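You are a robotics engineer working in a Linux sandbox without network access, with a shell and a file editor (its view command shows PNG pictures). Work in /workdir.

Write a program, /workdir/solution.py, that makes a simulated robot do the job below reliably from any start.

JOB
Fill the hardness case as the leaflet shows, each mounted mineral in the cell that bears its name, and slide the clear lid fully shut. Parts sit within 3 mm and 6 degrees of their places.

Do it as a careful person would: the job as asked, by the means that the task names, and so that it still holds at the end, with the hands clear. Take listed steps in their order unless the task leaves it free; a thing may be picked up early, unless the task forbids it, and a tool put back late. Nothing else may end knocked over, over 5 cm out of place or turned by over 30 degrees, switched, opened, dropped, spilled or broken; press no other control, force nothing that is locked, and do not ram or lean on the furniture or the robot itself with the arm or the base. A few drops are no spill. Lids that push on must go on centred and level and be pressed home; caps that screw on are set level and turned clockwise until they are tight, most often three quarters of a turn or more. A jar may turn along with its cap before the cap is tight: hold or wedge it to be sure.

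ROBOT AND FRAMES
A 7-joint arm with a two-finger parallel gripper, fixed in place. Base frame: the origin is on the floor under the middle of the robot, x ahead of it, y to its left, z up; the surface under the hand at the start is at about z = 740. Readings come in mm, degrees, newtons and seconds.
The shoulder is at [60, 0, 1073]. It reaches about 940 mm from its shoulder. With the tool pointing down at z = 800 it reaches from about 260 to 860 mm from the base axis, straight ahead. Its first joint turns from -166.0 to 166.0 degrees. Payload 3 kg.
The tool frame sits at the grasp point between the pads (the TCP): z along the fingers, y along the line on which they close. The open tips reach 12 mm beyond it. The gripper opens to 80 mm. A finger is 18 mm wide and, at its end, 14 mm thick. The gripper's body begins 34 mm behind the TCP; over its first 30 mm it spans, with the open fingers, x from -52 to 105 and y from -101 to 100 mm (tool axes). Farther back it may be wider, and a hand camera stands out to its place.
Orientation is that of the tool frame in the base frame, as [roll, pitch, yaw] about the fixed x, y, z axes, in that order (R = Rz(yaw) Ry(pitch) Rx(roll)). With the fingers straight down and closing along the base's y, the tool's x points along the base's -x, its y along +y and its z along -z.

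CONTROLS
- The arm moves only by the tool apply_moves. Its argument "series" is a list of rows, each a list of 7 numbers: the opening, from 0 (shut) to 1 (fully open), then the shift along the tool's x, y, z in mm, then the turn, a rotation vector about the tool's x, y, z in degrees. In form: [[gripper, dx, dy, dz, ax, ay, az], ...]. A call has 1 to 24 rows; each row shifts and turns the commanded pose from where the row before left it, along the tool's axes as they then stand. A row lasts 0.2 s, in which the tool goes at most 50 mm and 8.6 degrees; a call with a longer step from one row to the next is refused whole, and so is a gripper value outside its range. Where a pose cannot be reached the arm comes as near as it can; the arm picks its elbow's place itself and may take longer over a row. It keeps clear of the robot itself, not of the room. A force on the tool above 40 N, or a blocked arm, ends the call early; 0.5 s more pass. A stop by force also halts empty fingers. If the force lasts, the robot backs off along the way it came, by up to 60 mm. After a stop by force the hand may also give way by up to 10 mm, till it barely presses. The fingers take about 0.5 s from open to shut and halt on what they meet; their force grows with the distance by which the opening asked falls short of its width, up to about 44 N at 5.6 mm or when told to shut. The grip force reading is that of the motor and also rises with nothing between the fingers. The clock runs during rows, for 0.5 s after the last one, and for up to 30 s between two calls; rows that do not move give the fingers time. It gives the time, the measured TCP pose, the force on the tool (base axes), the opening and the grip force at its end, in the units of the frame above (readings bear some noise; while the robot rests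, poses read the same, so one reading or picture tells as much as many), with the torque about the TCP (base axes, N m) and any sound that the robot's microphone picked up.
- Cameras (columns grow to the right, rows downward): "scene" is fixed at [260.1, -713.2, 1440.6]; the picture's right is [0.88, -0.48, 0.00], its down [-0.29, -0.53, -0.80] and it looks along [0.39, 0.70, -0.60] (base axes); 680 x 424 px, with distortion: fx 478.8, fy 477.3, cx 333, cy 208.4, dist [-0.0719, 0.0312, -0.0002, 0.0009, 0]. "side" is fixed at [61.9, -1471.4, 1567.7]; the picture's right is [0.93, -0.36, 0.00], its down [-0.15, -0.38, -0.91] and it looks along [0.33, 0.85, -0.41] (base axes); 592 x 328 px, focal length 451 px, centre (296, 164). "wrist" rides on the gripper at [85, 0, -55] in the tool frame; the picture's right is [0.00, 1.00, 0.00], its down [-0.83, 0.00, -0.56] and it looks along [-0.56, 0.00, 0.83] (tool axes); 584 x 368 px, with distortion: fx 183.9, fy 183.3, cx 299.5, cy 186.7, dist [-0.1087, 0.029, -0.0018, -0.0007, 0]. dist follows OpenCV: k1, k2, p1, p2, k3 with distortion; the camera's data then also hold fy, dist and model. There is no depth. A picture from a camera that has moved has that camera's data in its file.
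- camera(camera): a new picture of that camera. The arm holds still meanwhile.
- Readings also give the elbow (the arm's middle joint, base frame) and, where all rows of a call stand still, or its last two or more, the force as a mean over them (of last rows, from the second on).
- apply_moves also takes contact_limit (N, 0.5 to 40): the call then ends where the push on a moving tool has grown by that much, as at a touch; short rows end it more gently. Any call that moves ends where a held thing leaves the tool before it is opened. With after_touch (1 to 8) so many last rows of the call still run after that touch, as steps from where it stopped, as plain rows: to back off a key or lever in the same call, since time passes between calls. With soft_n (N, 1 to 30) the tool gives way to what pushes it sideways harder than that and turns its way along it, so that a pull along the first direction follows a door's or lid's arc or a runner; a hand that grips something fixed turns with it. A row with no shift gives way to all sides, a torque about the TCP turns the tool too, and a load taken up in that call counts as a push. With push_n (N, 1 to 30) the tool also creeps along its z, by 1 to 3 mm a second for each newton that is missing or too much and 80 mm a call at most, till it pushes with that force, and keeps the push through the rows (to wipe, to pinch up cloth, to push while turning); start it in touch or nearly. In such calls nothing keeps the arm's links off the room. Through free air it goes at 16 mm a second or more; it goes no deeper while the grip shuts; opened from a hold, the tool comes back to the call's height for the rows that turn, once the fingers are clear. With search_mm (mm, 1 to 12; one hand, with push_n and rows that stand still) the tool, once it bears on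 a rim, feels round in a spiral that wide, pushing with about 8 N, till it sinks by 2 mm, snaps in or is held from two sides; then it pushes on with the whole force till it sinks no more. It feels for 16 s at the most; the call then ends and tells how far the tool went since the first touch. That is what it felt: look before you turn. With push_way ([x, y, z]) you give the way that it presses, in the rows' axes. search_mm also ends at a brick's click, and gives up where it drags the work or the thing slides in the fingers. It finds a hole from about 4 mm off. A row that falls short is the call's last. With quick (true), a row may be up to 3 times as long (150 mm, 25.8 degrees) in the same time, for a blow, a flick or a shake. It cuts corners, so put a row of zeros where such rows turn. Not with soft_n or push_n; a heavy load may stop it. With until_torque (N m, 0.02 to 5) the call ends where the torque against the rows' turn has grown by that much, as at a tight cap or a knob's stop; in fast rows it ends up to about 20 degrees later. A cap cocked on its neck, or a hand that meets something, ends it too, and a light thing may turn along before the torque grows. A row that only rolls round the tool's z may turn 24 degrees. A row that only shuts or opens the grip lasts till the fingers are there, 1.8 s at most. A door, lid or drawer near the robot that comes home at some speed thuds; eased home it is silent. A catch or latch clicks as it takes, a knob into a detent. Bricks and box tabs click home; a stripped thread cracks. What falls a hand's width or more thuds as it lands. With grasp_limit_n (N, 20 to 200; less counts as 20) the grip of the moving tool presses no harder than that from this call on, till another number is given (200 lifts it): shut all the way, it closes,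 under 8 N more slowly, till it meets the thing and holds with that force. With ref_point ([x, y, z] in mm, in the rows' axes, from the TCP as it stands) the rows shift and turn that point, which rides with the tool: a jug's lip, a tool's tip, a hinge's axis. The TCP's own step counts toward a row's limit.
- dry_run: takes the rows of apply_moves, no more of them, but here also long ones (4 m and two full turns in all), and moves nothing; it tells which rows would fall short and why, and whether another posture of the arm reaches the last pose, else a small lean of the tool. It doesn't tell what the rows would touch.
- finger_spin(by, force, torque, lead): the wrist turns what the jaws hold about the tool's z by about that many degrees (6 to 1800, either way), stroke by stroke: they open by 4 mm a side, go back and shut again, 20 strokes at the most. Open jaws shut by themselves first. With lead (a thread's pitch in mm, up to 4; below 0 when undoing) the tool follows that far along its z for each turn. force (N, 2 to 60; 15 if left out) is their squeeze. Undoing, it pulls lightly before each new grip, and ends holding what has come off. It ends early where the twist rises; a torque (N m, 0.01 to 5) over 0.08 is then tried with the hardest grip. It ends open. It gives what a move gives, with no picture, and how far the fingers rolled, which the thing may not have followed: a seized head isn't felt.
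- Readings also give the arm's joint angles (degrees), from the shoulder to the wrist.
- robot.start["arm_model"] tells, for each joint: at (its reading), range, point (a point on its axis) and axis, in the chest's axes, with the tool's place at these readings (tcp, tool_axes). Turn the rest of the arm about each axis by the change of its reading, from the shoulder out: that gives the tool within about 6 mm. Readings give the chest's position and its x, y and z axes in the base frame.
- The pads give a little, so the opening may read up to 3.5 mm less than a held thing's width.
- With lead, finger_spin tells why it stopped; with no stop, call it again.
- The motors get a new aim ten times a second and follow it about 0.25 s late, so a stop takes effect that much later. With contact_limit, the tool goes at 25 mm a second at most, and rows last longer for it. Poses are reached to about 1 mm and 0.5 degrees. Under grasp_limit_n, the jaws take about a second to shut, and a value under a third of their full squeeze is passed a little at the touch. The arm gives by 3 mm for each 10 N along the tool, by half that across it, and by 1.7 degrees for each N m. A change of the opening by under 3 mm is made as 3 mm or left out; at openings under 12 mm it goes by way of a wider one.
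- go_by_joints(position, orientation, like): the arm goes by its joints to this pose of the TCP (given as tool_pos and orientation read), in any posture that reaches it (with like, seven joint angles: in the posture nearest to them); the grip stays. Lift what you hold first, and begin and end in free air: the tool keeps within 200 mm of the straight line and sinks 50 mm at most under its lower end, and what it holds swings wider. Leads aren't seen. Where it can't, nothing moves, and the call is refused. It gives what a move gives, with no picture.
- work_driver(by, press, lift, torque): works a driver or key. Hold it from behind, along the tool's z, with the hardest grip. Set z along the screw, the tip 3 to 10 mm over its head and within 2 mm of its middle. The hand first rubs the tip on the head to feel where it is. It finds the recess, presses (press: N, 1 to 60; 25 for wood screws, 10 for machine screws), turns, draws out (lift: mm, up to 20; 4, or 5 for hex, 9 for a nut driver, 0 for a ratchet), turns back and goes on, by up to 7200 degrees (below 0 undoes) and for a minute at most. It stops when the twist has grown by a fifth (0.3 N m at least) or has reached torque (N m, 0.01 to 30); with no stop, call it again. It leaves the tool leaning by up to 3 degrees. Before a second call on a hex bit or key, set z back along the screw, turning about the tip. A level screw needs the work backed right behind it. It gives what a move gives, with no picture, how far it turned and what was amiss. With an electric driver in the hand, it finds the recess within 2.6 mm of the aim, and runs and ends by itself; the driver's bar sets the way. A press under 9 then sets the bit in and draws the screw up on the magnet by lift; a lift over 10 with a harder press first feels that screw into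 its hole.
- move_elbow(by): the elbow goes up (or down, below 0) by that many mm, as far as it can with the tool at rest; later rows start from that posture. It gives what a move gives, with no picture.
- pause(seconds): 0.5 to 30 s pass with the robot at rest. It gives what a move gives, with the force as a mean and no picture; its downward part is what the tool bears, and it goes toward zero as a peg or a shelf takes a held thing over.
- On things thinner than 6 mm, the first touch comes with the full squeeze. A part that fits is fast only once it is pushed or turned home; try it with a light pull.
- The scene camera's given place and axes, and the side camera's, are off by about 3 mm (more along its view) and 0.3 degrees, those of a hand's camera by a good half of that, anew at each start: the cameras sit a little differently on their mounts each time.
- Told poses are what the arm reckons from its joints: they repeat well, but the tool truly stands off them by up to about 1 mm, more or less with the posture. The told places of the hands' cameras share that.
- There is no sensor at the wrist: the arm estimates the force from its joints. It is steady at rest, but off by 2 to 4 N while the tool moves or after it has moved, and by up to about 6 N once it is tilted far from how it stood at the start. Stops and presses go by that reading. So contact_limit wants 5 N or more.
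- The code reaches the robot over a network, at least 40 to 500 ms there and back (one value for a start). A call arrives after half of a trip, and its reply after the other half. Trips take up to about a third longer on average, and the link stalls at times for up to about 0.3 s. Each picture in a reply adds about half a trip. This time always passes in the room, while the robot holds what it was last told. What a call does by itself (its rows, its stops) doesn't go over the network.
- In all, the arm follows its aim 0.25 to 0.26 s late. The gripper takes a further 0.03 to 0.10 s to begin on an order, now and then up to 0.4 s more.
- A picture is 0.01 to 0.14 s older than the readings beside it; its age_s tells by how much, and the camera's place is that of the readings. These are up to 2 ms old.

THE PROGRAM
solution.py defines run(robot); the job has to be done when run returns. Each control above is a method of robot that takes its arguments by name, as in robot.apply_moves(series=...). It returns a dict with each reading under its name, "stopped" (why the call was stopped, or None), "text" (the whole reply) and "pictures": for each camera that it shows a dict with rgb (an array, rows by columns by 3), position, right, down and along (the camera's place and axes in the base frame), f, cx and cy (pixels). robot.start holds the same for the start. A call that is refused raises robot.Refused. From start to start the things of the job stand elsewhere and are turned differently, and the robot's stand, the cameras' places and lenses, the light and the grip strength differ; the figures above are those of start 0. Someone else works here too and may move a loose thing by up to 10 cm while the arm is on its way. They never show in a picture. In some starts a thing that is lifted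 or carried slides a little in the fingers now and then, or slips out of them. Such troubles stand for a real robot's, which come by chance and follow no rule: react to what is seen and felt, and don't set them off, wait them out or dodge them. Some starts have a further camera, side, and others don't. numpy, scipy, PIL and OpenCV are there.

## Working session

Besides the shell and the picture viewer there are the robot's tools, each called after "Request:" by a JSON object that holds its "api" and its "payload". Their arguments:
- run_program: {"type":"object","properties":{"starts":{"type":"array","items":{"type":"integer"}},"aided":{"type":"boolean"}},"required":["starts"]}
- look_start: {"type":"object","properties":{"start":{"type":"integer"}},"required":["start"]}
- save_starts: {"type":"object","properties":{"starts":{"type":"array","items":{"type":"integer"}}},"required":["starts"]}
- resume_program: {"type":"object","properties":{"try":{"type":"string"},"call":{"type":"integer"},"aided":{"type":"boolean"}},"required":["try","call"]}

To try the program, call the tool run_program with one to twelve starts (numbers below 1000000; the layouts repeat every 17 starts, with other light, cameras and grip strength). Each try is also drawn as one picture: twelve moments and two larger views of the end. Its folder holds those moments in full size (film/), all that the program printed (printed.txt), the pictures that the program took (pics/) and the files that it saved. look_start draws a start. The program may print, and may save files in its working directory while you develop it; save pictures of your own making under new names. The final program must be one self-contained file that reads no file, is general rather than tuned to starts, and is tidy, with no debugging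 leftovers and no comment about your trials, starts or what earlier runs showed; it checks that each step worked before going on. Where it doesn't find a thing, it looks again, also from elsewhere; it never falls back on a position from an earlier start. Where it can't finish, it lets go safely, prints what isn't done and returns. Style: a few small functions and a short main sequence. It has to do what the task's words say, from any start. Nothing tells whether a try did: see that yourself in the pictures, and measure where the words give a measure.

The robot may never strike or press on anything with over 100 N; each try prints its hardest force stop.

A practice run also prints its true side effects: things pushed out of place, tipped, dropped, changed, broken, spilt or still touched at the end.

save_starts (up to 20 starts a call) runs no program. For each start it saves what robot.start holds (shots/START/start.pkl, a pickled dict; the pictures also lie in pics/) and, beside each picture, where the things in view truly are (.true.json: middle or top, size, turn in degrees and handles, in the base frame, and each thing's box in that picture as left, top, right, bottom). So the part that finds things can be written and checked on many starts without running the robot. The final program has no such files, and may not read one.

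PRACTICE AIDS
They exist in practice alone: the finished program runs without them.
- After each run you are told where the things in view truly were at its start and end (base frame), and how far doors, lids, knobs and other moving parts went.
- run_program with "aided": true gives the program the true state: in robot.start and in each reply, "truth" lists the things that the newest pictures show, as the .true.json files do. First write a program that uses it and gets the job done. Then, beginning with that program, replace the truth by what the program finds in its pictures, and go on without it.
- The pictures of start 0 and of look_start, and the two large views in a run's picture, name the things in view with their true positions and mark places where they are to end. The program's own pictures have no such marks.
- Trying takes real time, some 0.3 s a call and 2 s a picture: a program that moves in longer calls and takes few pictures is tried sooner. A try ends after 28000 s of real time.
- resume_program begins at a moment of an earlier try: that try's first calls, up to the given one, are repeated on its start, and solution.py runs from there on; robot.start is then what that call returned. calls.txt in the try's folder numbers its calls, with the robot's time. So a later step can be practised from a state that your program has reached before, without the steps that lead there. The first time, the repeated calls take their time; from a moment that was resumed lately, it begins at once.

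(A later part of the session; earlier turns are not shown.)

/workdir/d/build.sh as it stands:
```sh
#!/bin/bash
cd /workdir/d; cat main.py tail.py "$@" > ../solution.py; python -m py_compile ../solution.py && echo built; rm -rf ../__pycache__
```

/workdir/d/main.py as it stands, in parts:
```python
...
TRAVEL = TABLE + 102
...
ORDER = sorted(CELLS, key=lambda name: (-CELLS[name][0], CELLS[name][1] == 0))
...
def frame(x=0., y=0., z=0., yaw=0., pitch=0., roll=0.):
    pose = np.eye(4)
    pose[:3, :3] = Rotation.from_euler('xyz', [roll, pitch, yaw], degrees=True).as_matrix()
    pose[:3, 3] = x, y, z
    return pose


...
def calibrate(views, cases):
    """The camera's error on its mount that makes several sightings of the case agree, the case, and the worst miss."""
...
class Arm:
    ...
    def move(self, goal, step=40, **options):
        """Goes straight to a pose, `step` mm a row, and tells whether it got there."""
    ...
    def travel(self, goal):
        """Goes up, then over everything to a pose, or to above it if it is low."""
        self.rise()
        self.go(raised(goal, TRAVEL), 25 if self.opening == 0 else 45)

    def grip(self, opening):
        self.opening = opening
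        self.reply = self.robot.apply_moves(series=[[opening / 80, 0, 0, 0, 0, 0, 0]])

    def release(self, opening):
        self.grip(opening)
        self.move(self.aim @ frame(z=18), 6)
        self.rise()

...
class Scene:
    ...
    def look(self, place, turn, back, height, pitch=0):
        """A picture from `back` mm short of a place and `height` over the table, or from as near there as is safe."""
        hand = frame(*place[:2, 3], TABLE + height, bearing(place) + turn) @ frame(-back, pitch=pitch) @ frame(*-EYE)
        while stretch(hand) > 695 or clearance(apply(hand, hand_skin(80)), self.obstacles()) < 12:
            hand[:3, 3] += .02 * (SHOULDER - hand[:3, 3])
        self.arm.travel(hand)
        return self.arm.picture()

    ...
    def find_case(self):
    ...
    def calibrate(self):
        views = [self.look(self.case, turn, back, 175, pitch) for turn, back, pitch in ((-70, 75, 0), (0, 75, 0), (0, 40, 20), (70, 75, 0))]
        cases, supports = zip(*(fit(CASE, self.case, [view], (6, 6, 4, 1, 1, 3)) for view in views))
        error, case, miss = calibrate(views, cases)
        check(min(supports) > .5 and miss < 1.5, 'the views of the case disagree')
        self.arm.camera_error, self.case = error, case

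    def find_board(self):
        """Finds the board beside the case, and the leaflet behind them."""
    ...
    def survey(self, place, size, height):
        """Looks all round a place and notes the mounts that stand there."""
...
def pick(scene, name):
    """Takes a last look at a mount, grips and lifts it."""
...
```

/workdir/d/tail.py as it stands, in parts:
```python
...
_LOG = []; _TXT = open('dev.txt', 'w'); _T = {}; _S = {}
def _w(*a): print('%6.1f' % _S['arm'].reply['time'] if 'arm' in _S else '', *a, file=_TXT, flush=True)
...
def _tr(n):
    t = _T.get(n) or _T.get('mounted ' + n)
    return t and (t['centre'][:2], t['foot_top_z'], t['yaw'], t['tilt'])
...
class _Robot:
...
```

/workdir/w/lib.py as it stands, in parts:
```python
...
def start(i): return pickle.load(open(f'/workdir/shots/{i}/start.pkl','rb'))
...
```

Request:
{"api": "run_program", "payload": {"starts": [0,1], "aided": true}}

```text
start 0: the program ran to its end; ended at 604 s after 330 calls; force stops 0; side effects: none; picture: runs/009_start0/film.png
truly, at the start (base frame, mm): hardness case middle [680.0, -22.0, 771.0], turned -91.0 degrees; mounted talc middle [680.0, 154.0, 768.0], turned -86.0 degrees; mounted gypsum middle [758.0, 306.0, 766.0], turned -97.0 degrees; mounted calcite middle [538.0, 377.0, 756.0], turned 171.0 degrees; mounted fluorite middle [779.0, 183.0, 766.0], turned -10.0 degrees; mounted apatite middle [674.0, 296.0, 767.0], turned -179.0 degrees; mounted orthoclase middle [586.0, 220.0, 766.0], turned 2.0 degrees; mounted quartz middle [615.0, 318.0, 766.0], turned -166.0 degrees; mounted topaz middle [669.0, 389.0, 759.0], turned 60.0 degrees; mounted corundum middle [670.0, 203.0, 766.0], turned 83.0 degrees; sliding lid middle [653.0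, -316.0, 769.0], turned 9.0 degrees
truly, at the end (base frame, mm): hardness case middle [680.0, -21.0, 771.0], turned -91.0 degrees; mounted talc middle [738.0, 36.0, 769.0], turned 179.0 degrees; mounted gypsum middle [738.0, -22.0, 767.0], turned 179.0 degrees; mounted calcite middle [737.0, -80.0, 766.0], turned 90.0 degrees; mounted fluorite middle [680.0, 37.0, 767.0], turned -91.0 degrees; mounted apatite middle [680.0, -20.0, 768.0], turned 89.0 degrees; mounted orthoclase middle [679.0, -79.0, 767.0], turned -91.0 degrees; mounted quartz middle [588.0, 269.0, 766.0], turned -166.0 degrees; mounted topaz middle [669.0, 389.0, 759.0], turned 60.0 degrees; mounted corundum middle [670.0, 203.0, 766.0], turned 83.0 degrees; sliding lid middle [653.0, -316.0, 769.0], turned 9.0 degrees; mineral board middle [680.0, 230.0, 746.0], turned -90.0 degrees
Trying again: stopped in row 6: the held thing left the tool; the commanded pose is now the measured one
Trying again: stopped in row 5: the held thing left the tool; the commanded pose is now the measured one
Trying again: the orthoclase does not sit in its cell
Trying again: the quartz is not where it was
Trying again: the quartz is not where it was
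Trying again: the quartz is not where it was
Trying again: the fingers missed the quartz
Trying again: the quartz is not where it was
Trying again: the quartz is not where it was
Trying again: the fingers have no room at the quartz
Trying again: the quartz is not where it was
Not done: the quartz could not be seated

start 1: the program ran to its end; ended at 349 s after 204 calls; force stops 0; side effects: none; picture: runs/009_start1/film.png
truly, at the start (base frame, mm): hardness case middle [562.0, 19.0, 771.0], turned -95.0 degrees; mounted talc middle [772.0, 431.0, 759.0], turned 119.0 degrees; mounted gypsum middle [541.0, 427.0, 757.0], turned 83.0 degrees; mounted calcite middle [574.0, 281.0, 765.0], turned -145.0 degrees; mounted fluorite middle [708.0, 204.0, 766.0], turned -81.0 degrees; mounted apatite middle [724.0, 369.0, 767.0], turned -105.0 degrees; mounted orthoclase middle [598.0, 195.0, 766.0], turned 85.0 degrees; mounted quartz middle [732.0, 295.0, 766.0], turned -79.0 degrees; mounted topaz middle [534.0, 368.0, 768.0], turned -67.0 degrees; mounted corundum middle [656.0, 224.0, 766.0], turned -92.0 degrees; sliding lid middle [502.0, -333.0, 769.0], turned 14.0 degrees
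truly, at the end (base frame, mm): hardness case middle [562.0, 19.0, 771.0], turned -95.0 degrees; mounted talc middle [625.0, 72.0, 769.0], turned -4.0 degrees; mounted gypsum middle [541.0, 427.0, 757.0], turned 83.0 degrees; mounted calcite middle [613.0, -44.0, 766.0], turned 175.0 degrees; mounted fluorite middle [708.0, 204.0, 766.0], turned -81.0 degrees; mounted apatite middle [724.0, 369.0, 767.0], turned -105.0 degrees; mounted orthoclase middle [598.0, 195.0, 766.0], turned 85.0 degrees; mounted quartz middle [732.0, 295.0, 766.0], turned -79.0 degrees; mounted topaz middle [534.0, 368.0, 768.0], turned -67.0 degrees; mounted corundum middle [656.0, 224.0, 766.0], turned -92.0 degrees; sliding lid middle [502.0, -333.0, 769.0], turned 14.0 degrees; lid board middle [594.0, -297.0, 748.0], turned -87.0 degrees; mineral board middle [630.0, 280.0, 746.0], turned -90.0 degrees; hardness case leaflet middle [909.0, 148.0, 873.0], turned -86.0 degrees
Trying again: the talc does not sit in its cell
Trying again: the fingers have no room at the gypsum
Trying again: the fingers have no room at the gypsum
Trying again: the fingers have no room at the gypsum
Trying again: the fingers have no room at the gypsum
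Trying again: the fingers have no room at the gypsum
Trying again: the fingers missed the gypsum
Trying again: the fingers have no room at the gypsum
Trying again: the fingers have no room at the gypsum
Not done: the gypsum could not be seated
```

```bash
cd /workdir/runs; cut -c1-210 009_start0/dev.txt | head -120
```

```text
   3.0    fit find_case CASE [0] [678.6 -21.5 737.   -0.7   0.3  -0. ] d [ 0.6  0.5 -3.  -0.   0.3 -0.7] 0.74
   6.0    fit track_case CASE [1] [679.4 -22.  737.8  -0.7   0.2   0. ] d [ 0.8 -0.5  0.8  0.  -0.1 -0. ] 0.76
   6.0 find_case [679.4 -22.  737.8  -0.7   0.    0. ] ([680.0, -22.0], [740.0, 803.0], -91.0, 0)
  19.2    fit <genexpr> CASE [2] [678.4 -21.7 737.6  -0.8   0.2   0. ] d [-1.   0.3 -0.3  0.   0.2 -0. ] 0.74
  19.2    fit <genexpr> CASE [3] [679.6 -22.1 737.5  -0.8   0.2  -0. ] d [ 0.2 -0.1 -0.4 -0.   0.2 -0. ] 0.77
  19.2    fit <genexpr> CASE [4] [678.8 -22.3 737.6  -0.7   0.2   0. ] d [-0.5 -0.3 -0.3  0.   0.2 -0. ] 0.75
  19.2    fit <genexpr> CASE [5] [680.2 -21.3 737.7  -0.8   0.2  -0.1] d [ 0.8  0.8 -0.2 -0.1  0.2 -0. ] 0.77
  19.2 calibrate [ 1.   0.6 -2.  -0.1  0.  -0. ] [679.3 -21.2 739.8  -0.7   0.    0. ] ([680.0, -22.0], [740.0, 803.0], -91.0, 0)
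  26.6    fit find_board BOARD [6, 7] [678.2 230.7 739.9   0.3   0.   -0.1] d [-0.3  0.3 -0.1 -0.1  0.   0.3] 0.75
  26.6 find_board [678.2 230.7 739.9   0.3   0.   -0.1] ([680.0, 230.0], [740.0, 752.0], -90.0, 0) [864.3 -41.7 740.    4.5   0.    0. ] ([955.0, -29.0], [740.0, 1005.0], -85.0, 0)
  42.1 survey 
          topaz [667.1 389.3 751.   60.1  -2.3   2.7] ([669.0, 389.0], [740.0, 777.0], 60.0, 0)
          gypsum [756.5 307.1 758.6  83.6  -2.6   0.9] ([758.0, 306.0], [749.0, 783.0], -97.0, 0)
          calcite [536.2 376.6 751.2  80.8  -2.7   0.8] ([538.0, 377.0], [740.0, 773.0], 171.0, 0)
          orthoclase [585.  219.9 759.5   1.9   1.7   0.5] ([586.0, 220.0], [749.0, 782.0], 2.0, 0)
          talc [679.3 154.5 759.2   4.2  -0.6   0.5] ([680.0, 154.0], [749.0, 787.0], -86.0, 0)
          fluorite [778.3 183.7 758.5  80.9   0.8  -2. ] ([779.0, 183.0], [749.0, 784.0], -10.0, 0)
          corundum [669.  203.2 759.3  83.1   0.2   0.6] ([670.0, 203.0], [749.0, 784.0], 83.0, 0)
          quartz [613.5 318.3 759.7  14.9   1.1   2.9] ([615.0, 318.0], [749.0, 783.0], -166.0, 0)
          apatite [672.9 296.4 759.3   1.4  -0.7   0.6] ([674.0, 296.0], [749.0, 784.0], -179.0, 0)
  42.1 plan_grip talc (array([679.1, 154.4, 771.2,  94.2,  -0.5,  -0.6]), array([-0.,  0., 12., 90.,  0.,  0.])) 7.7 ([680.0, 154.0], [749.0, 787.0], -86.0, 0)
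  47.3    fit pick MOUNT [12] [679.4 154.9 759.1   4.   -0.3   1.9] d [ 0.1  0.4 -0.1  1.4  0.2 -0.2] 0.74
  53.1    move 28 True [679.3 154.5 771.1  94.   -1.9  -0.3] miss [ 0.2 -0.5  0.1] [1.2, 0.3, 2.0]
  54.3    stop 30 stopped in row 6: the held thing left the tool; the commande [679.6, 154.2, 842.6] [1.3, -0.2, 0.5] 0.0
  56.5    move 30 False [679.4 154.4 842.   94.1  -1.9  -0.3] miss [ 0.2 -0.2  0.6] [1.3, -0.2, 0.5]
  56.5 PRINT Trying again: stopped in row 6: the held thing left the tool; the commanded pose is now the measured one
  75.5 survey 
          topaz [667.1 389.3 751.   60.1  -2.3   2.7] ([669.0, 389.0], [740.0, 777.0], 60.0, 0)
          gypsum [755.7 302.  759.8  -4.5  -1.4   6.1] ([758.0, 306.0], [749.0, 783.0], -97.0, 0)
          calcite [536.2 376.6 751.2  80.8  -2.7   0.8] ([538.0, 377.0], [740.0, 773.0], 171.0, 0)
          orthoclase [584.8 220.3 758.9   1.7   0.2   3.5] ([586.0, 220.0], [749.0, 782.0], 2.0, 0)
          fluorite [778.  183.9 759.1  80.5  -1.   -2.1] ([779.0, 183.0], [749.0, 784.0], -10.0, 0)
          corundum [668.8 203.3 758.8  83.2  -0.1  -1.6] ([670.0, 203.0], [749.0, 784.0], 83.0, 0)
          quartz [613.5 318.3 759.7  14.9   1.1   2.9] ([615.0, 318.0], [749.0, 783.0], -166.0, 0)
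          apatite [672.2 296.3 759.6   0.7  -1.7   2.9] ([674.0, 296.0], [749.0, 784.0], -179.0, 0)
          talc [679.8 158.8 759.3  16.8  -0.3   0.1] ([681.0, 158.0], [749.0, 787.0], -74.0, 0)
  75.5 plan_grip talc (array([679.8, 158.7, 771.3, 106.8,  -0.1,  -0.3]), array([ 0.,  0., 12., 90.,  0.,  0.])) 8.1 ([681.0, 158.0], [749.0, 787.0], -74.0, 0)
  79.8    fit pick MOUNT [17] [680.1 159.  759.3  16.6  -0.    1.6] d [ 0.3  0.2 -0.   1.5  0.3 -0.3] 0.74
  85.6    move 44 True [680.2 158.7 771.3 106.6  -1.6  -0. ] miss [0.2 0.9 0.4] [1.7, -0.4, 1.8]
  88.9 pick talc [ -0.8   0.  -12.4   0.    0.1   0. ] [680.4 159.1 842.4 106.7  -1.7   0.1] ([681.0, 158.0], [820.0, 858.0], -73.0, 0)
  94.1    fit measure_held HELD_MOUNT [18] [737.9  36.3 829.8  -0.9  -0.1   6.9] d [-0.   0.5  0.  -0.  -0.1 -0. ] 0.72
  94.1 measure_held [ -0.9   0.5 -12.4  -0.    0.1  -0. ] [737.9  36.3 829.8  -0.9  -0.1   6.9] ([738.0, 35.0], [817.0, 860.0], 179.0, 7)
  94.1    fit track_case CASE [18] [679.4 -21.5 739.9  -0.7   0.   -0. ] d [ 0.1 -0.3  0.1 -0.   0.   0. ] 0.77
  96.3    fit measure_held HELD_MOUNT [19] [738.2  35.5 793.9  -0.9  -0.2   6.9] d [ 0.4  0.2 -0.1 -0.  -0.   0. ] 0.70
  96.3 measure_held [ -0.5   0.7 -12.5   0.    0.   -0. ] [738.2  35.5 793.9  -0.9  -0.2   6.9] ([738.0, 34.0], [781.0, 824.0], 179.0, 7)
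  96.3    fit track_case CASE [19] [679.6 -21.7 739.7  -0.7  -0.    0. ] d [ 0.2 -0.2 -0.2  0.  -0.  -0. ] 0.76
  98.9    move 52 True [738.8  34.2 788.   -0.8  -0.    7. ] miss [-0.4  0.6 -0.2] [1.4, -0.4, 1.6]
 100.5    move 53 True [738.8  34.2 782.   -0.8  -0.    7. ] miss [-0.1  0.4  0.7] [0.2, -1.1, 1.6]
 102.4    move 54 True [738.8  34.2 776.5  -0.8  -0.    7. ] miss [ 0.3 -0.2  0.2] [-0.4, -0.2, 1.7]
 103.8    move 55 True [738.8  33.3 773.5  -0.8  -0.    7. ] miss [ 0.5 -0.2  1.3] [-0.7, -0.5, 5.7]
 113.7    fit track_case CASE [20, 21] [679.7 -21.7 739.9  -0.7   0.1   0. ] d [ 0.1 -0.   0.2  0.   0.1  0. ] 0.75
 113.7    fit is_seated MOUNT [20, 21] [737.8  35.3 760.4  -0.6  -1.3   1.2] d [-0.6 -0.3  0.5  1.2 -1.3  0.1] 0.68
 113.7 is_seated talc True [738.4  35.6] ([738.0, 35.0], [750.0, 788.0], 179.0, 0)
 113.7 plan_grip calcite (array([536.3, 376. , 763.2,  80.8,  -2.7,   0.8]), array([ 0.,  0., 12., -0.,  0., -0.])) 7.1 ([538.0, 377.0], [740.0, 773.0], 171.0, 0)
 117.3    fit pick MOUNT [22] [536.6 377.2 750.5  81.1  -3.5   0.6] d [ 0.6 -0.3 -0.7 -0.2 -0.8  0.3] 0.68
 123.2    move 66 True [536.6 376.4 762.5  81.1  -3.5   0.6] miss [ 0.7 -0.4 -0.1] [0.8, -0.2, 2.6]
 126.7 pick calcite [  0.3   0.  -11.9   0.   -0.    0. ] [537.3 376.3 841.6  81.2  -3.5   0.6] ([538.0, 377.0], [819.0, 852.0], 171.0, 0)
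 132.9    fit measure_held HELD_MOUNT [23] [738.3 -79.7 827.6  -0.8   0.   -3.8] d [ 0.4  0.5 -0.4 -0.   0.   0. ] 0.73
 132.9 measure_held [  0.7   0.5 -12.3   0.    0.   -0. ] [738.3 -79.7 827.6  -0.8   0.   -3.8] ([738.0, -80.0], [815.0, 852.0], 89.0, 6)
 132.9    fit track_case CASE [23] [678.9 -21.5 739.8  -0.7   0.1  -0. ] d [-0.7  0.2 -0.1 -0.   0.1 -0. ] 0.79
 134.7    fit measure_held HELD_MOUNT [24] [736.9 -80.  828.6  -0.7   0.1  -3.8] d [ 0.1  0.1  0.2 -0.   0.   0. ] 0.74
 134.7 measure_held [  0.8   0.6 -12.1   0.1   0.   -0. ] [736.9 -80.  828.6  -0.7   0.1  -3.8] ([737.0, -80.0], [816.0, 853.0], 89.0, 6)
 134.7    fit track_case CASE [24] [678.9 -21.4 739.9  -0.7   0.1  -0. ] d [-0.1  0.1  0.1 -0.   0.1 -0. ] 0.79
 137.1    fit measure_held HELD_MOUNT [25] [736.7 -80.7 792.1  -0.7   0.2  -3.8] d [ 0.4  0.  -0.4 -0.   0.1  0. ] 0.71
 137.1 measure_held [  1.2   0.6 -12.5   0.1   0.2  -0. ] [736.7 -80.7 792.1  -0.7   0.2  -3.8] ([737.0, -81.0], [780.0, 817.0], 89.0, 6)
 137.1    fit track_case CASE [25] [679.  -21.4 739.7  -0.7   0.1  -0. ] d [ 0.2  0.  -0.2 -0.   0.1  0. ] 0.77
 139.3    move 76 True [735.1 -80.3 787.4  -0.8  -0.2  -4. ] miss [ 0.4  0.5 -0. ] [0.4, -1.3, 0.6]
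 141.1    move 77 True [735.1 -80.3 781.4  -0.8  -0.2  -4. ] miss [-0.  -0.2  0.1] [1.0, -0.7, 1.0]
 142.8    move 78 True [735.1 -80.3 775.9  -0.8  -0.2  -4. ] miss [1.  0.6 0.8] [4.0, 0.2, 2.4]
 144.2    move 79 True [735.1 -79.8 772.9  -0.8  -0.2  -4. ] miss [1.  0.3 1.4] [5.3, -0.1, 4.0]
 154.0    fit track_case CASE [26, 27] [678.8 -21.5 739.8  -0.7   0.1   0. ] d [-0.2 -0.2  0.1  0.   0.1 -0. ] 0.74
 154.0    fit is_seated MOUNT [26, 27] [735.9 -80.  760.3  -0.4  -1.9   0.4] d [-0.2  0.3  0.5  0.4 -1.9  0.3] 0.69
 154.0 is_seated calcite True [736.1 -80.3] ([737.0, -81.0], [750.0, 783.0], 90.0, 0)
 154.0 plan_grip gypsum (array([755.3, 300.8, 771.7,  85.6,  -6.1,  -1.4]), array([ 0.,  0., 12., 90.,  0.,  0.])) 7.1 ([758.0, 306.0], [749.0, 783.0], -97.0, 0)
 157.8    fit pick MOUNT [28] [757.3 306.5 759.9  -6.8  -0.9   5.7] d [ 1.2  4.6 -0.4 -0.4  0.3 -2.3] 0.68
 163.5    move 90 True [757.  305.3 771.8  83.3  -5.7  -0.9] miss [-0.7 -0.4 -1.6] [2.4, -0.3, 2.0]
 164.8    stop 92 stopped in row 5: the held thing left the tool; the commande [756.8, 304.1, 828.5] [1.3, 0.0, 0.6] 0.0
 166.3    move 92 False [756.8 305.2 842.   83.3  -5.7  -0.9] miss [  0.   -1.1 -13.5] [1.3, 0.0, 0.6]
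 166.3 PRINT Trying again: stopped in row 5: the held thing left the tool; the commanded pose is now the measured one
 184.8 survey 
          topaz [667.9 389.4 750.1  59.6  -2.    0.7] ([669.0, 389.0], [740.0, 777.0], 60.0, 0)
          orthoclase [584.8 220.3 758.9   1.7   0.2   3.5] ([586.0, 220.0], [749.0, 782.0], 2.0, 0)
          fluorite [778.8 183.2 758.6  80.2   1.9  -0.3] ([779.0, 183.0], [749.0, 784.0], -10.0, 0)
          corundum [669.3 202.9 759.1  83.    1.7   1.5] ([670.0, 203.0], [749.0, 784.0], 83.0, 0)
          quartz [614.  317.9 759.6  14.8   1.7   0. ] ([615.0, 318.0], [749.0, 783.0], -166.0, 0)
          apatite [672.8 296.2 758.8   1.3   2.7   1.4] ([674.0, 296.0], [749.0, 784.0], -179.0, 0)
          gypsum [756.4 304.8 758.8  86.1  -1.    0.3] ([757.0, 304.0], [749.0, 783.0], -94.0, 0)
 184.8 plan_grip gypsum (array([756.4, 304.6, 770.8,  86.1,  -1. ,   0.3]), array([ 0., -0., 12.,  0.,  0.,  0.])) 7.6 ([757.0, 304.0], [749.0, 783.0], -94.0, 0)
 189.8    fit pick MOUNT [33] [756.5 305.1 758.8  86.4  -2.8   0.5] d [ 0.3 -0.1  0.   0.1 -1.8  0.3] 0.69
 195.6    move 106 True [756.6 304.5 770.8  86.4  -2.8   0.5] miss [-0.6  0.1  0.4] [1.0, 0.0, 2.0]
 198.9 pick gypsum [ -0.    0.  -12.4   0.   -0.2   0. ] [755.7 305.5 843.   86.7  -2.6   0.5] ([756.0, 305.0], [821.0, 854.0], -94.0, 0)
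 203.9    fit measure_held HELD_MOUNT [34] [736.8 -21.1 829.6  -0.9  -0.1   1.9] d [-0.2  0.5  0.4 -0.  -0.1 -0. ] 0.69
 203.9 measure_held [ -0.2   0.5 -12.   -0.   -0.2  -0. ] [736.8 -21.1 829.6  -0.9  -0.1   1.9] ([737.0, -22.0], [818.0, 854.0], 179.0, 3)
 203.9    fit track_case CASE [34] [679.4 -21.5 739.7  -0.7   0.   -0. ] d [ 0.5  0.1 -0.2 -0.   0.   0. ] 0.78
 206.3    fit measure_held HELD_MOUNT [35] [737.5 -21.9 792.2  -0.9  -0.1   1.9] d [-0.1  0.4 -0.6 -0.   0.1  0. ] 0.70
 206.3 measure_held [ -0.3   0.9 -12.5   0.   -0.2  -0. ] [737.5 -21.9 792.2  -0.9  -0.1   1.9] ([738.0, -23.0], [781.0, 817.0], 179.0, 3)
 206.3    fit track_case CASE [35] [679.3 -21.3 739.5  -0.7   0.   -0. ] d [-0.1  0.2 -0.1 -0.   0.  -0. ] 0.75
 208.7    move 114 True [737.6 -23.2 786.6  -0.7   0.2   2. ] miss [-0.   0.4  0.1] [0.2, -0.8, 0.5]
 210.5    move 115 True [737.6 -23.2 780.6  -0.7   0.2   2. ] miss [-0.2  0.4 -0.5] [0.1, -0.2, 0.6]
 212.1    move 116 True [737.6 -23.2 775.1  -0.7   0.2   2. ] miss [ 0.7  0.1 -0.2] [0.8, -0.9, 0.9]
 213.7    move 117 True [737.6 -23.4 772.1  -0.7   0.2   2. ] miss [0.4 0.  1.7] [3.7, -0.5, 1.9]
 223.4    fit track_case CASE [36, 37] [679.2 -21.7 739.7  -0.7   0.1   0.1] d [-0.1 -0.4  0.2  0.1  0.1 -0. ] 0.75
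 223.4    fit is_seated MOUNT [36, 37] [737.3 -22.4 760.3  -0.   -2.1   1.9] d [ 0.1 -0.1  0.6  1.9 -2.1  0.7] 0.70
 223.4 is_seated gypsum True [737.2 -22.4] ([738.0, -23.0], [750.0, 784.0], 180.0, 0)
 223.4 plan_grip fluorite (array([778.8, 183.6, 770.6,  80.2,   1.9,  -0.3]), array([ 0., -0., 12.,  0.,  0., -0.])) 6.3 ([779.0, 183.0], [749.0, 784.0], -10.0, 0)
 226.3    fit pick MOUNT [38] [778.6 183.7 758.7  80.5  -1.2  -0. ] d [ 0.4  0.2  0.1  0.3 -3.1  0.3] 0.74
 232.1    move 128 True [778.6 183.4 770.7  80.5  -1.2  -0. ] miss [-0.5  0.3 -0.9] [0.8, 0.5, 1.1]
 235.3 pick fluorite [ -0.1   0.  -11.1   0.   -0.2   0. ] [778.3 183.6 841.1  80.3  -1.2   0.3] ([779.0, 183.0], [820.0, 855.0], -10.0, 0)
 240.0    fit measure_held HELD_MOUNT [39] [680.4  36.8 829.2  -0.3   0.2   7. ] d [ 0.5  0.5 -0.2 -0.   0.1  0. ] 0.76
 240.0 measure_held [  0.4   0.5 -11.3   0.   -0.1  -0. ] [680.4  36.8 829.2  -0.3   0.2   7. ] ([680.0, 35.0], [817.0, 857.0], -90.0, 7)
 240.0    fit track_case CASE [39] [679.8 -21.2 739.9  -0.7   0.    0. ] d [ 0.6  0.5  0.1  0.   0.  -0. ] 0.77
 242.2    fit measure_held HELD_MOUNT [40] [681.1  36.5 792.9  -0.6  -0.1   7. ] d [-0.1  0.3 -0.4 -0.   0.2  0. ] 0.73
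 242.2 measure_held [  0.3   0.8 -11.7   0.    0.1  -0. ] [681.1  36.5 792.9  -0.6  -0.1   7. ] ([681.0, 35.0], [781.0, 821.0], -91.0, 7)
 242.2    fit track_case CASE [40] [679.6 -21.1 739.6  -0.7  -0.    0. ] d [-0.2  0.1 -0.3  0.  -0.  -0. ] 0.77
 244.4    move 136 True [680.   35.5 787.1  -0.8  -0.1   7. ] miss [-0.7  0.1  0.2] [2.0, 0.7, 1.6]
 246.3    move 137 True [680.   35.5 781.1  -0.8  -0.1   7. ] miss [0.3 0.2 0.5] [0.9, -0.7, 1.5]
 247.9    move 138 True [680.   35.5 775.6  -0.8  -0.1   7. ] miss [ 0.7  0.1 -0.2] [1.0, -0.4, 1.5]
 249.3    move 139 True [680.   34.6 772.6  -0.8  -0.1   7. ] miss [ 0.3 -0.   1.2] [4.1, -0.2, 3.2]
 259.0    fit track_case CASE [41, 42] [679.5 -21.3 739.9  -0.7   0.1  -0. ] d [-0.1 -0.1  0.3 -0.   0.1  0. ] 0.76
 259.0    fit is_seated MOUNT [41, 42] [679.6  36.5 760.   -0.6  -1.3   2.5] d [-0.6 -0.2  0.1  2.5 -1.3  0.1] 0.66
```

```bash
cd /workdir/runs; cut -c1-210 009_start0/dev.txt | sed -n '121,400p' | grep -v "measure_held\|track_case\|move .* True" | head -90; echo ==========; cut -c1-210 009_start1/dev.txt | grep -v "measure_held\|track_case" | sed -n '8,90p'
```

```text
 259.0 is_seated fluorite True [680.2  36.7] ([680.0, 36.0], [750.0, 785.0], -91.0, 0)
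 259.0 plan_grip orthoclase (array([584.9, 219.5, 770.9,  91.7,  -3.5,   0.2]), array([ 0.,  0., 12., 90.,  0.,  0.])) 7.3 ([586.0, 220.0], [749.0, 782.0], 2.0, 0)
 261.8    fit pick MOUNT [43] [585.4 220.6 758.8   2.4   0.3   4.9] d [ 0.6  0.3 -0.1  1.3  0.2  0.7] 0.70
 270.8 pick orthoclase [ -0.1   0.  -12.    0.   -0.2   0. ] [584.8 219.8 842.2  92.4  -4.7   0.3] ([585.0, 220.0], [820.0, 853.0], 2.0, 0)
 281.8    stop 160 stopped in row 5: the force on the tool changed by as much a [678.6, -80.3, 780.2] [-0.3, -0.8, 1.9] 33.1
 283.8    move 160 False [677.8 -79.3 777.7  -0.8  -0.1  -4. ] miss [ 0.8 -1.   2.5] [-0.3, -0.8, 1.9]
 295.5    stop 169 stopped in row 4: the force on the tool changed by as much a [678.2, -78.4, 776.3] [1.4, 0.6, 2.0] 33.1
 297.3    move 169 False [677.9 -78.5 774.6  -0.9  -0.3  -3.9] miss [0.3 0.1 1.7] [1.4, 0.6, 2.0]
 307.1    fit is_seated MOUNT [48, 49] [678.4 -78.4 760.7  -0.7  -4.1   2.2] d [ 0.3  0.8  1.   2.2 -4.1  0.2] 0.71
 307.1 is_seated orthoclase False [678.1 -79.2] ([679.0, -79.0], [750.0, 783.0], -91.0, 0)
 307.1 PRINT Trying again: the orthoclase does not sit in its cell
 326.2 survey 
          topaz [667.9 389.4 750.1  59.6  -2.    0.7] ([669.0, 389.0], [740.0, 777.0], 60.0, 0)
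          corundum [669.3 202.9 759.1  83.    1.7   1.5] ([670.0, 203.0], [749.0, 784.0], 83.0, 0)
          quartz [707.5 -78.5 760.2  -1.2   1.6   2.5] ([615.0, 318.0], [749.0, 783.0], -166.0, 0)
          apatite [672.8 296.2 758.8   1.3   2.7   1.4] ([674.0, 296.0], [749.0, 784.0], -179.0, 0)
          orthoclase [677.9 -78.2 760.1  -1.   -0.8   1. ] ([679.0, -79.0], [750.0, 783.0], -91.0, 0)
 326.2 plan_grip orthoclase (array([677.7, -77.2, 772. ,  -1. ,  -0.8,  -5. ]), array([ 0. ,  1.3, 11.9,  0. ,  0. , -6. ])) 2.2 ([679.0, -79.0], [750.0, 783.0], -91.0, 0)
 332.9    fit pick MOUNT [54] [677.7 -78.5 760.   -0.2  -1.6   0.7] d [-0.2 -0.2 -0.1 -0.2 -0.8  0.8] 0.69
 342.0 pick orthoclase [ -0.1   0.  -11.5   0.    0.1   0. ] [677.  -77.2 841.3  -0.4  -1.6  -5.4] ([678.0, -78.0], [820.0, 853.0], -91.0, 1)
 363.5    fit is_seated MOUNT [57, 58] [678.6 -77.9 760.5  -0.7  -3.1   1.9] d [ 0.6  0.3  0.6  1.9 -3.1  0.1] 0.72
 363.5 is_seated orthoclase True [678.1 -78.1] ([679.0, -79.0], [750.0, 783.0], -91.0, 0)
 363.5 plan_grip apatite (array([673.3, 295.9, 770.8,  91.3,  -1.4,   2.7]), array([-0.,  0., 12., 90.,  0.,  0.])) 6.1 ([674.0, 296.0], [749.0, 784.0], -179.0, 0)
 367.1    fit pick MOUNT [59] [672.8 296.6 759.    2.1   1.9   2.8] d [ 0.1  0.5  0.2  1.4 -0.8  0.8] 0.68
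 376.7 pick apatite [ -0.4   0.  -12.2   0.   -0.2   0. ] [673.5 296.3 842.6  92.1  -2.6   1.8] ([674.0, 296.0], [820.0, 856.0], -179.0, 0)
 401.1    fit is_seated MOUNT [62, 63] [679.4 -19.7 760.8  -0.9  -2.7   1.4] d [ 0.1  0.4  1.   1.4 -2.7 -0.2] 0.69
 401.1 is_seated apatite True [679.3 -20.1] ([680.0, -20.0], [750.0, 785.0], 89.0, 0)
 401.1 plan_grip quartz (array([707.8, -77.8, 772.2,  -1.2,   1.6,  -3.5]), array([-0. ,  1.3, 11.9,  0. ,  0. , -6. ])) 2.3 ([615.0, 318.0], [749.0, 783.0], -166.0, 0)
 404.8    fit pick MOUNT [64] [707.4 -78.5 759.5  -0.8   1.6   2.7] d [-0.   0.  -0.7  0.2  0.1  0.4] 0.32
 404.8 PRINT Trying again: the quartz is not where it was
 422.2 survey 
          topaz [667.9 389.4 750.1  59.6  -2.    0.7] ([669.0, 389.0], [740.0, 777.0], 60.0, 0)
          corundum [669.3 202.9 759.1  83.    1.7   1.5] ([670.0, 203.0], [749.0, 784.0], 83.0, 0)
          quartz [706.9 -78.5 760.7  -1.1   0.6   0.9] ([615.0, 318.0], [749.0, 783.0], -166.0, 0)
 422.2 plan_grip quartz (array([707. , -77.4, 772.7,  -1.1,   0.6,  -5.1]), array([-0. ,  1.3, 11.9,  0. ,  0. , -6. ])) 2.7 ([615.0, 318.0], [749.0, 783.0], -166.0, 0)
 428.8    fit pick MOUNT [69] [707.4 -78.5 760.5  -0.7   0.1   1.2] d [ 0.6  0.  -0.3  0.3 -0.5  0.5] 0.37
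 428.8 PRINT Trying again: the quartz is not where it was
 446.5 survey 
          topaz [667.9 389.4 750.1  59.6  -2.    0.7] ([669.0, 389.0], [740.0, 777.0], 60.0, 0)
          corundum [669.3 202.9 759.1  83.    1.7   1.5] ([670.0, 203.0], [749.0, 784.0], 83.0, 0)
          quartz [706.3 -78.6 760.2  -1.2   0.4   0.1] ([615.0, 318.0], [749.0, 783.0], -166.0, 0)
 446.5 plan_grip quartz (array([706.4, -77.4, 772.1,  -1.2,   0.4,  -5.9]), array([-0. ,  1.3, 11.9,  0. ,  0. , -6. ])) 1.7 ([615.0, 318.0], [749.0, 783.0], -166.0, 0)
 453.1    fit pick MOUNT [74] [706.3 -79.  759.7  -0.4   0.4   0.3] d [ 0.  -0.4 -0.4  0.1  0.1  0.8] 0.31
 453.1 PRINT Trying again: the quartz is not where it was
 470.7 survey 
          topaz [667.9 389.4 750.1  59.6  -2.    0.7] ([669.0, 389.0], [740.0, 777.0], 60.0, 0)
          corundum [669.3 202.9 759.1  83.    1.7   1.5] ([670.0, 203.0], [749.0, 784.0], 83.0, 0)
          quartz [706.9 -78.7 760.3  -2.2  -0.4  -0.2] ([615.0, 318.0], [749.0, 783.0], -166.0, 0)
 470.7 plan_grip quartz (array([706.9, -77.4, 772.3,  -2.2,  -0.4,  -6.2]), array([ 0. ,  1.3, 11.9,  0. ,  0. , -6. ])) 1.7 ([615.0, 318.0], [749.0, 783.0], -166.0, 0)
 477.3    fit pick MOUNT [79] [708.  -78.7 760.7  -0.2  -0.8  -0.3] d [ 1.1 -0.   0.3 -0.1 -0.4  2. ] 0.45
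 484.3 PRINT Trying again: the fingers missed the quartz
 503.3 survey 
          topaz [667.9 389.4 750.1  59.6  -2.    0.7] ([669.0, 389.0], [740.0, 777.0], 60.0, 0)
          corundum [669.3 202.9 759.1  83.    1.7   1.5] ([670.0, 203.0], [749.0, 784.0], 83.0, 0)
          quartz [706.  -78.4 760.1  -0.7   2.1  -0.3] ([615.0, 318.0], [749.0, 783.0], -166.0, 0)
 503.3 plan_grip quartz (array([706.6, -78.4, 775.1,  -0.7,   2.1,  -0.3]), array([ 0.,  0., 15.,  0.,  0.,  0.])) 1.1 ([615.0, 318.0], [749.0, 783.0], -166.0, 0)
 509.7    fit pick MOUNT [84] [706.  -78.5 759.3  -0.6   2.2  -0.2] d [-0.  -0.1 -0.8  0.   0.1  0.2] 0.34
 509.7 PRINT Trying again: the quartz is not where it was
 527.1 survey 
          topaz [667.9 389.4 750.1  59.6  -2.    0.7] ([669.0, 389.0], [740.0, 777.0], 60.0, 0)
          corundum [669.3 202.9 759.1  83.    1.7   1.5] ([670.0, 203.0], [749.0, 784.0], 83.0, 0)
          quartz [707.  -78.7 760.4  -0.5   0.5  -0.4] ([615.0, 318.0], [749.0, 783.0], -166.0, 0)
 527.1 plan_grip quartz (array([707.1, -77. , 775.3,  -0.5,   0.5,  -6.4]), array([ 0. ,  1.6, 14.9,  0. ,  0. , -6. ])) 3.0 ([615.0, 318.0], [749.0, 783.0], -166.0, 0)
 533.7    fit pick MOUNT [89] [707.  -78.7 759.7  -0.8   0.5  -0.3] d [-0.   0.  -0.6  0.1  0.  -0.2] 0.32
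 533.7 PRINT Trying again: the quartz is not where it was
 551.5 survey 
          topaz [667.9 389.4 750.1  59.6  -2.    0.7] ([669.0, 389.0], [740.0, 777.0], 60.0, 0)
          corundum [669.3 202.9 759.1  83.    1.7   1.5] ([670.0, 203.0], [749.0, 784.0], 83.0, 0)
          quartz [658.3   9.5 747.6  -0.3  -1.8  -0.3] ([615.0, 318.0], [749.0, 783.0], -166.0, 0)
 551.5 plan_grip quartz (array([651.4,   9.7, 763.2,  -0.4,   4.2,  -0.3]), array([-6.4, -0. , 15.8, -0. ,  6. , -0. ])) -4.5 ([615.0, 318.0], [749.0, 783.0], -166.0, 0)
 551.5 PRINT Trying again: the fingers have no room at the quartz
 576.7 survey 
          topaz [667.9 389.4 750.1  59.6  -2.    0.7] ([669.0, 389.0], [740.0, 777.0], 60.0, 0)
          corundum [669.3 202.9 759.1  83.    1.7   1.5] ([670.0, 203.0], [749.0, 784.0], 83.0, 0)
 595.5 survey 
          topaz [667.1 389.  751.5  60.2  -2.4   2.4] ([669.0, 389.0], [740.0, 777.0], 60.0, 0)
          corundum [669.  203.3 759.2  83.1  -0.2   0.8] ([670.0, 203.0], [749.0, 784.0], 83.0, 0)
          quartz [613.9 318.5 758.8  14.8   0.2   2.6] ([615.0, 318.0], [749.0, 783.0], -166.0, 0)
 595.5 plan_grip quartz (array([614. , 318. , 770.8, 104.7,  -2.6,   0.2]), array([ 0.,  0., 12., 90.,  0.,  0.])) 7.4 ([615.0, 318.0], [749.0, 783.0], -166.0, 0)
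 600.3    fit pick MOUNT [102] [610.8 317.6 759.   15.9  -0.2   3. ] d [-3.2 -0.1  0.2  0.4 -0.3  1.2] 0.14
 600.3 PRINT Trying again: the quartz is not where it was
 604.0 PRINT Not done: the quartz could not be seated
==========
  20.9    fit find_board BOARD [6, 7] [628.3 280.9 739.9  -0.1  -0.   -0. ] d [ 0.1  0.5 -0.1 -0.  -0.  -0.1] 0.71
  20.9 find_board [628.3 280.9 739.9  -0.1  -0.   -0. ] ([630.0, 280.0], [740.0, 752.0], -90.0, 0) [814.1 146.3 740.    4.5   0.    0. ] ([909.0, 148.0], [740.0, 1005.0], -86.0, 0)
  33.4 survey 
          gypsum [539.2 428.3 749.8  84.1   0.1   1.7] ([541.0, 427.0], [740.0, 774.0], 83.0, 0)
          talc [770.9 432.4 750.1  28.1  -3.1  -0.1] ([772.0, 431.0], [740.0, 778.0], 119.0, 0)
          topaz [532.6 369.3 759.5  22.8  -0.    1.5] ([534.0, 368.0], [749.0, 786.0], -67.0, 0)
          orthoclase [596.5 196.2 759.   85.    1.7   0. ] ([598.0, 195.0], [749.0, 782.0], 85.0, 0)
          calcite [572.5 282.3 759.3  34.9   1.4   0.3] ([574.0, 281.0], [749.0, 782.0], -145.0, 0)
          quartz [730.9 296.3 759.3  10.4  -2.6   0.5] ([732.0, 295.0], [749.0, 783.0], -79.0, 0)
          apatite [722.7 370.6 758.6  75.8  -1.3   0.7] ([724.0, 369.0], [749.0, 784.0], -105.0, 0)
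          fluorite [706.5 205.3 758.9   8.5   1.1  -0.3] ([708.0, 204.0], [749.0, 784.0], -81.0, 0)
          corundum [654.7 225.3 758.9  -2.5  -1.7   0.1] ([656.0, 224.0], [749.0, 784.0], -92.0, 0)
  33.4 plan_grip talc (array([767.1, 430.3, 761.3,  28.1, -21.1,  -0.1]), array([ -3.7,  -0. ,  11.4,   0. , -18. ,   0. ])) 6.8 ([772.0, 431.0], [740.0, 778.0], 119.0, 0)
  40.3    fit pick MOUNT [12] [771.  432.6 749.9  28.8  -4.3   0. ] d [ 0.2  0.1 -0.2  0.1 -1.2  0.7] 0.66
  45.6    move 28 True [767.  430.4 761.   28.8 -22.3   0. ] miss [-0.2 -0.4  0.4] [-0.2, 0.6, 0.1]
  48.6 pick talc [  0.2   0.  -12.6   0.   18.1   0. ] [766.8 430.1 842.4  28.7 -22.4   0.2] ([772.0, 432.0], [821.0, 860.0], 119.0, 0)
  53.9    move 32 True [634.5 328.7 791.2  29.8 -20.    0. ] miss [ 0.6 -0.4 -0.3] [0.4, -1.3, 1.1]
  53.9    stop 33 stopped in row 13: the force on the tool changed by as much  [634.6, 328.4, 771.3] [-2.4, -0.8, 2.8] 33.3
  57.1    move 33 False [634.5 328.7 768.2  29.8 -20.    0. ] miss [ 0.1 -0.3  3.1] [-2.4, -0.8, 2.8]
  61.3 set_aside [638.4 330.9 759.5  29.8  -1.9   0. ]
  73.7 survey 
          gypsum [539.4 428.7 749.8  83.   -3.   -0.1] ([541.0, 427.0], [740.0, 774.0], 83.0, 0)
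          topaz [532.6 369.4 759.1  22.6   0.3   1.7] ([534.0, 368.0], [749.0, 786.0], -67.0, 0)
          orthoclase [596.5 196.1 759.2  85.3   2.    0.4] ([598.0, 195.0], [749.0, 782.0], 85.0, 0)
          calcite [572.7 282.2 759.4  35.3   0.4  -0.4] ([574.0, 281.0], [749.0, 782.0], -145.0, 0)
          quartz [730.6 296.  759.3  10.9  -2.    0.8] ([732.0, 295.0], [749.0, 783.0], -79.0, 0)
          apatite [722.6 369.9 759.4  74.4  -0.7  -2.3] ([724.0, 369.0], [749.0, 784.0], -105.0, 0)
          fluorite [706.7 205.1 759.1   8.9  -1.2  -1.4] ([708.0, 204.0], [749.0, 784.0], -81.0, 0)
          corundum [654.7 225.1 759.2  87.2   1.9  -1.4] ([656.0, 224.0], [749.0, 784.0], -92.0, 0)
          talc [637.4 330.9 759.4  29.6  -1.1  -0.4] ([639.0, 330.0], [749.0, 787.0], 120.0, 0)
  73.7 plan_grip talc (array([637.2, 330.8, 771.4, 119.6,   0.4,  -1.1]), array([ 0., -0., 12., 90.,  0.,  0.])) 7.7 ([639.0, 330.0], [749.0, 787.0], 120.0, 0)
  77.7    fit pick MOUNT [17] [637.  331.1 758.8  29.2  -0.4   1. ] d [-0.3  0.4 -0.6  1.3  0.7 -0.3] 0.69
  82.6    move 48 True [637.  330.9 770.8 119.2  -1.   -0.4] miss [0.5 0.4 0.4] [-0.5, 0.3, 0.0]
  85.4 pick talc [ -0.1   0.  -12.4   0.   -0.3   0. ] [637.6 330.8 842.  119.   -1.1  -0.1] ([639.0, 329.0], [819.0, 858.0], 119.0, 0)
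  94.0    move 56 True [624.6  71.7 788.3  -5.3   0.3   7. ] miss [-0.8 -0.3  0.4] [-0.8, -0.7, 1.2]
  95.6    move 57 True [624.6  71.7 782.3  -5.3   0.3   7. ] miss [ 0.1 -0.3 -0.1] [-1.7, -1.2, 0.6]
  97.0    move 58 True [624.6  71.7 776.8  -5.3   0.3   7. ] miss [ 0.6  0.1 -0.4] [-1.3, -0.3, 1.6]
  97.0    stop 59 stopped in row 3: the force on the tool changed by as much a [625.0, 71.8, 776.2] [1.2, -1.6, 0.6] 33.0
  98.1    move 59 False [624.6  70.8 773.8  -5.3   0.3   7. ] miss [0.4 1.  2.4] [1.2, -1.6, 0.6]
 106.4    fit is_seated MOUNT [20, 21] [623.8  73.8 763.1  -5.3  -2.   11. ] d [-0.3  0.8  3.2 11.  -2.   0.1] 0.69
 106.4 is_seated talc False [624.1  73. ] ([624.0, 71.0], [750.0, 794.0], -5.0, 11)
 106.4 PRINT Trying again: the talc does not sit in its cell
 122.7 survey 
          gypsum [562.  -36.3 746.3  84.5  -2.8  -0.4] ([541.0, 427.0], [740.0, 774.0], 83.0, 0)
          topaz [532.6 369.4 759.1  22.6   0.3   1.7] ([534.0, 368.0], [749.0, 786.0], -67.0, 0)
          orthoclase [597.2 196.4 759.6  85.1  -0.4  -0.5] ([598.0, 195.0], [749.0, 782.0], 85.0, 0)
          calcite [572.7 282.2 759.4  35.3   0.4  -0.4] ([574.0, 281.0], [749.0, 782.0], -145.0, 0)
          quartz [730.6 296.  759.3  10.9  -2.    0.8] ([732.0, 295.0], [749.0, 783.0], -79.0, 0)
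          apatite [722.6 369.9 759.4  74.4  -0.7  -2.3] ([724.0, 369.0], [749.0, 784.0], -105.0, 0)
          fluorite [706.8 205.4 760.1   9.   -3.1   2.8] ([708.0, 204.0], [749.0, 784.0], -81.0, 0)
          corundum [655.  224.6 759.6  -2.5  -1.6  -0.4] ([656.0, 224.0], [749.0, 784.0], -92.0, 0)
          talc [623.8  73.3 762.9  84.8  -8.1  -1.4] ([624.0, 71.0], [750.0, 794.0], -5.0, 11)
 122.7 plan_grip talc (array([623.3,  71.6, 774.7,  -5.4,  -1.4,   8.1]), array([  0.,   0.,  12., -90.,   0.,   0.])) 2.8 ([624.0, 71.0], [750.0, 794.0], -5.0, 11)
 129.9    fit pick MOUNT [26] [623.9  73.5 762.8  84.7  -9.2  -1.8] d [ 0.2 -0.  -0.1 -0.4 -1.1 -0.1] 0.66
 134.8    move 81 True [623.3  71.6 774.6  -5.6  -1.8   9.2] miss [-1.3 -0.5 -0.6] [0.3, 0.6, 1.6]
 137.6 pick talc [  1.2   0.  -11.5   0.    0.1   0. ] [622.6  71.5 841.4  -5.4  -1.9   9.4] ([624.0, 71.0], [817.0, 861.0], -5.0, 11)
 143.3    move 89 True [622.9  71.9 787.2  -5.2  -0.1   7. ] miss [-0.2  0.2  0.5] [-1.4, 0.5, 1.1]
 144.9    move 90 True [622.9  71.9 781.2  -5.2  -0.1   7. ] miss [-0.2  0.3 -0.2] [2.4, -0.1, 0.0]
 146.3    move 91 True [622.9  71.9 775.7  -5.2  -0.1   7. ] miss [ 0.4 -0.5  0.2] [1.4, -1.5, 1.7]
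 147.4    move 92 True [622.8  71.  772.7  -5.2  -0.1   7. ] miss [ 0.2 -0.5  1.4] [2.3, -1.2, 3.0]
 155.8    fit is_seated MOUNT [29, 30] [623.8  73.2 760.2  -4.8  -1.4   0.1] d [-0.2  0.2  0.5  0.1 -1.4  0.4] 0.67
 155.8 is_seated talc True [623.9  73. ] ([625.0, 72.0], [750.0, 788.0], -4.0, 0)
 155.8 plan_grip calcite (array([572.7, 282.3, 771.4,  35.3,   0.4,  -0.4]), array([ 0., -0., 12.,  0.,  0., -0.])) 8.2 ([574.0, 281.0], [749.0, 782.0], -145.0, 0)
 158.2    fit pick MOUNT [31] [573.  282.2 758.7  35.   -1.4  -0.4] d [ 0.2 -0.1 -0.7  0.  -1.8 -0.3] 0.73
 163.1    move 103 True [572.7 282.1 770.7  35.   -1.4  -0.4] miss [0.7 0.2 0.7] [-2.3, 0.7, 0.5]
 165.9 pick calcite [ -0.7   0.  -12.6   0.   -0.2   0. ] [572.7 282.2 842.8  35.3  -1.2  -0.3] ([573.0, 281.0], [820.0, 853.0], -145.0, 0)
 173.9    move 111 True [613.7 -42.9 787.4  -5.3   0.2  -4. ] miss [ 0.1 -0.2  0.8] [-1.3, -0.8, 0.3]
 175.5    move 112 True [613.7 -42.9 781.4  -5.3   0.2  -4. ] miss [ 0.5  0.  -0.2] [-0.9, 0.4, 0.6]
 176.9    move 113 True [613.7 -42.9 775.9  -5.3   0.2  -4. ] miss [0.5 0.6 0.4] [1.4, 0.3, 0.3]
 178.1    move 114 True [613.8 -42.4 772.9  -5.3   0.2  -4. ] miss [0.1 0.  1. ] [1.3, 0.9, 4.1]
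 186.2    fit is_seated MOUNT [34, 35] [612.8 -42.8 760.2  -4.9  -2.    0.6] d [-0.5 -0.4  0.5  0.6 -2.   0.4] 0.68
 186.2 is_seated calcite True [613.4 -42.5] ([613.0, -44.0], [750.0, 783.0], 175.0, 0)
 186.2 plan_grip gypsum (array([562.7, -29.1, 761.7,  84.5,  -2.8,  -0.4]), array([ 8.,  0., 15., -0.,  0., -0.])) -5.7 ([541.0, 427.0], [740.0, 774.0], 83.0, 0)
 186.2 PRINT Trying again: the fingers have no room at the gypsum
 205.7 survey 
          topaz [532.6 369.4 759.1  22.6   0.3   1.7] ([534.0, 368.0], [749.0, 786.0], -67.0, 0)
          orthoclase [597.2 196.4 759.6  85.1  -0.4  -0.5] ([598.0, 195.0], [749.0, 782.0], 85.0, 0)
          quartz [600.9  57.1 746.6  -4.    0.7   0.1] ([732.0, 295.0], [749.0, 783.0], -79.0, 0)
          apatite [722.6 369.9 759.4  74.4  -0.7  -2.3] ([724.0, 369.0], [749.0, 784.0], -105.0, 0)
          fluorite [706.8 205.4 760.1   9.   -3.1   2.8] ([708.0, 204.0], [749.0, 784.0], -81.0, 0)
          corundum [655.  224.6 759.6  -2.5  -1.6  -0.4] ([656.0, 224.0], [749.0, 784.0], -92.0, 0)
          gypsum [565.   77.9 744.7  -3.1   3.8  -1.1] ([541.0, 427.0], [740.0, 774.0], 83.0, 0)
 205.7 plan_grip gypsum (array([566.3,  82.1, 759.5,  87. ,   1.1,   3.8]), array([ 0.,  4., 15., 90.,  0.,  0.])) -5.9 ([541.0, 427.0], [740.0, 774.0], 83.0, 0)
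```

```bash
cd /workdir/d; cat > drops.py <<'E'

def run(robot):
    robot = _Robot(robot); arm = Arm(robot); scene = Scene(arm); rng = np.random.default_rng(int(abs(robot.start['pictures']['scene']['position'][0] * 10)))
    def true(n):
        t = _T['mounted ' + n]; return frame(*t['centre'][:2], t['foot_top_z'][0] + 10, t['yaw']), t
    try:
        scene.find_case(); scene.calibrate(); scene.find_board(); scene.survey(scene.board, 260, 230)
        for k, name in enumerate(ORDER):
            try:
                P, t = true(name)
                if t['tilt'] > 3: continue
                scene.loose[name] = P
                pick(scene, name)
                kind = rng.choice(['mount', 'wall', 'case', 'tilted'])
                others = [n for n in scene.loose if norm(scene.loose[n][:2, 3]) < 760]
                if kind == 'mount' and others: at = scene.loose[rng.choice(others)] @ frame(*rng.uniform(-18, 18, 2))
                elif kind == 'wall': at = scene.case @ frame(rng.uniform(-80, 60), 104 + rng.uniform(-20, 20))
                elif kind == 'case': at = scene.case @ frame(rng.uniform(-65, 65), rng.uniform(-60, 80))
                else: at = scene.board @ frame(rng.uniform(-150, 30), rng.uniform(-100, 130))
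                hand = frame(*at[:2, 3], TRAVEL, rng.uniform(-40, 100), rng.uniform(20, 44) if kind == 'tilted' else 0)
                arm.travel(hand); arm.grip(60); scene.carried = None; arm.move(arm.aim)
                views = [scene.look(hand, turn, 85, 190, 12) for turn in (-75, 0, 75, 150)]
                _LOG[-1]['drop'] = dict(name=name, kind=kind, at=hand, case=scene.case, board=scene.board, ids=[v.id for v in views])
                _w('DROP', name, kind, _tr(name))
            except Setback as e:
                _w('setback', e); scene.carried = None; arm.release(50)
    finally: _pk.dump(_LOG, open('log.pkl', 'wb'))
E
./build.sh drops.py
```

```text
built
```

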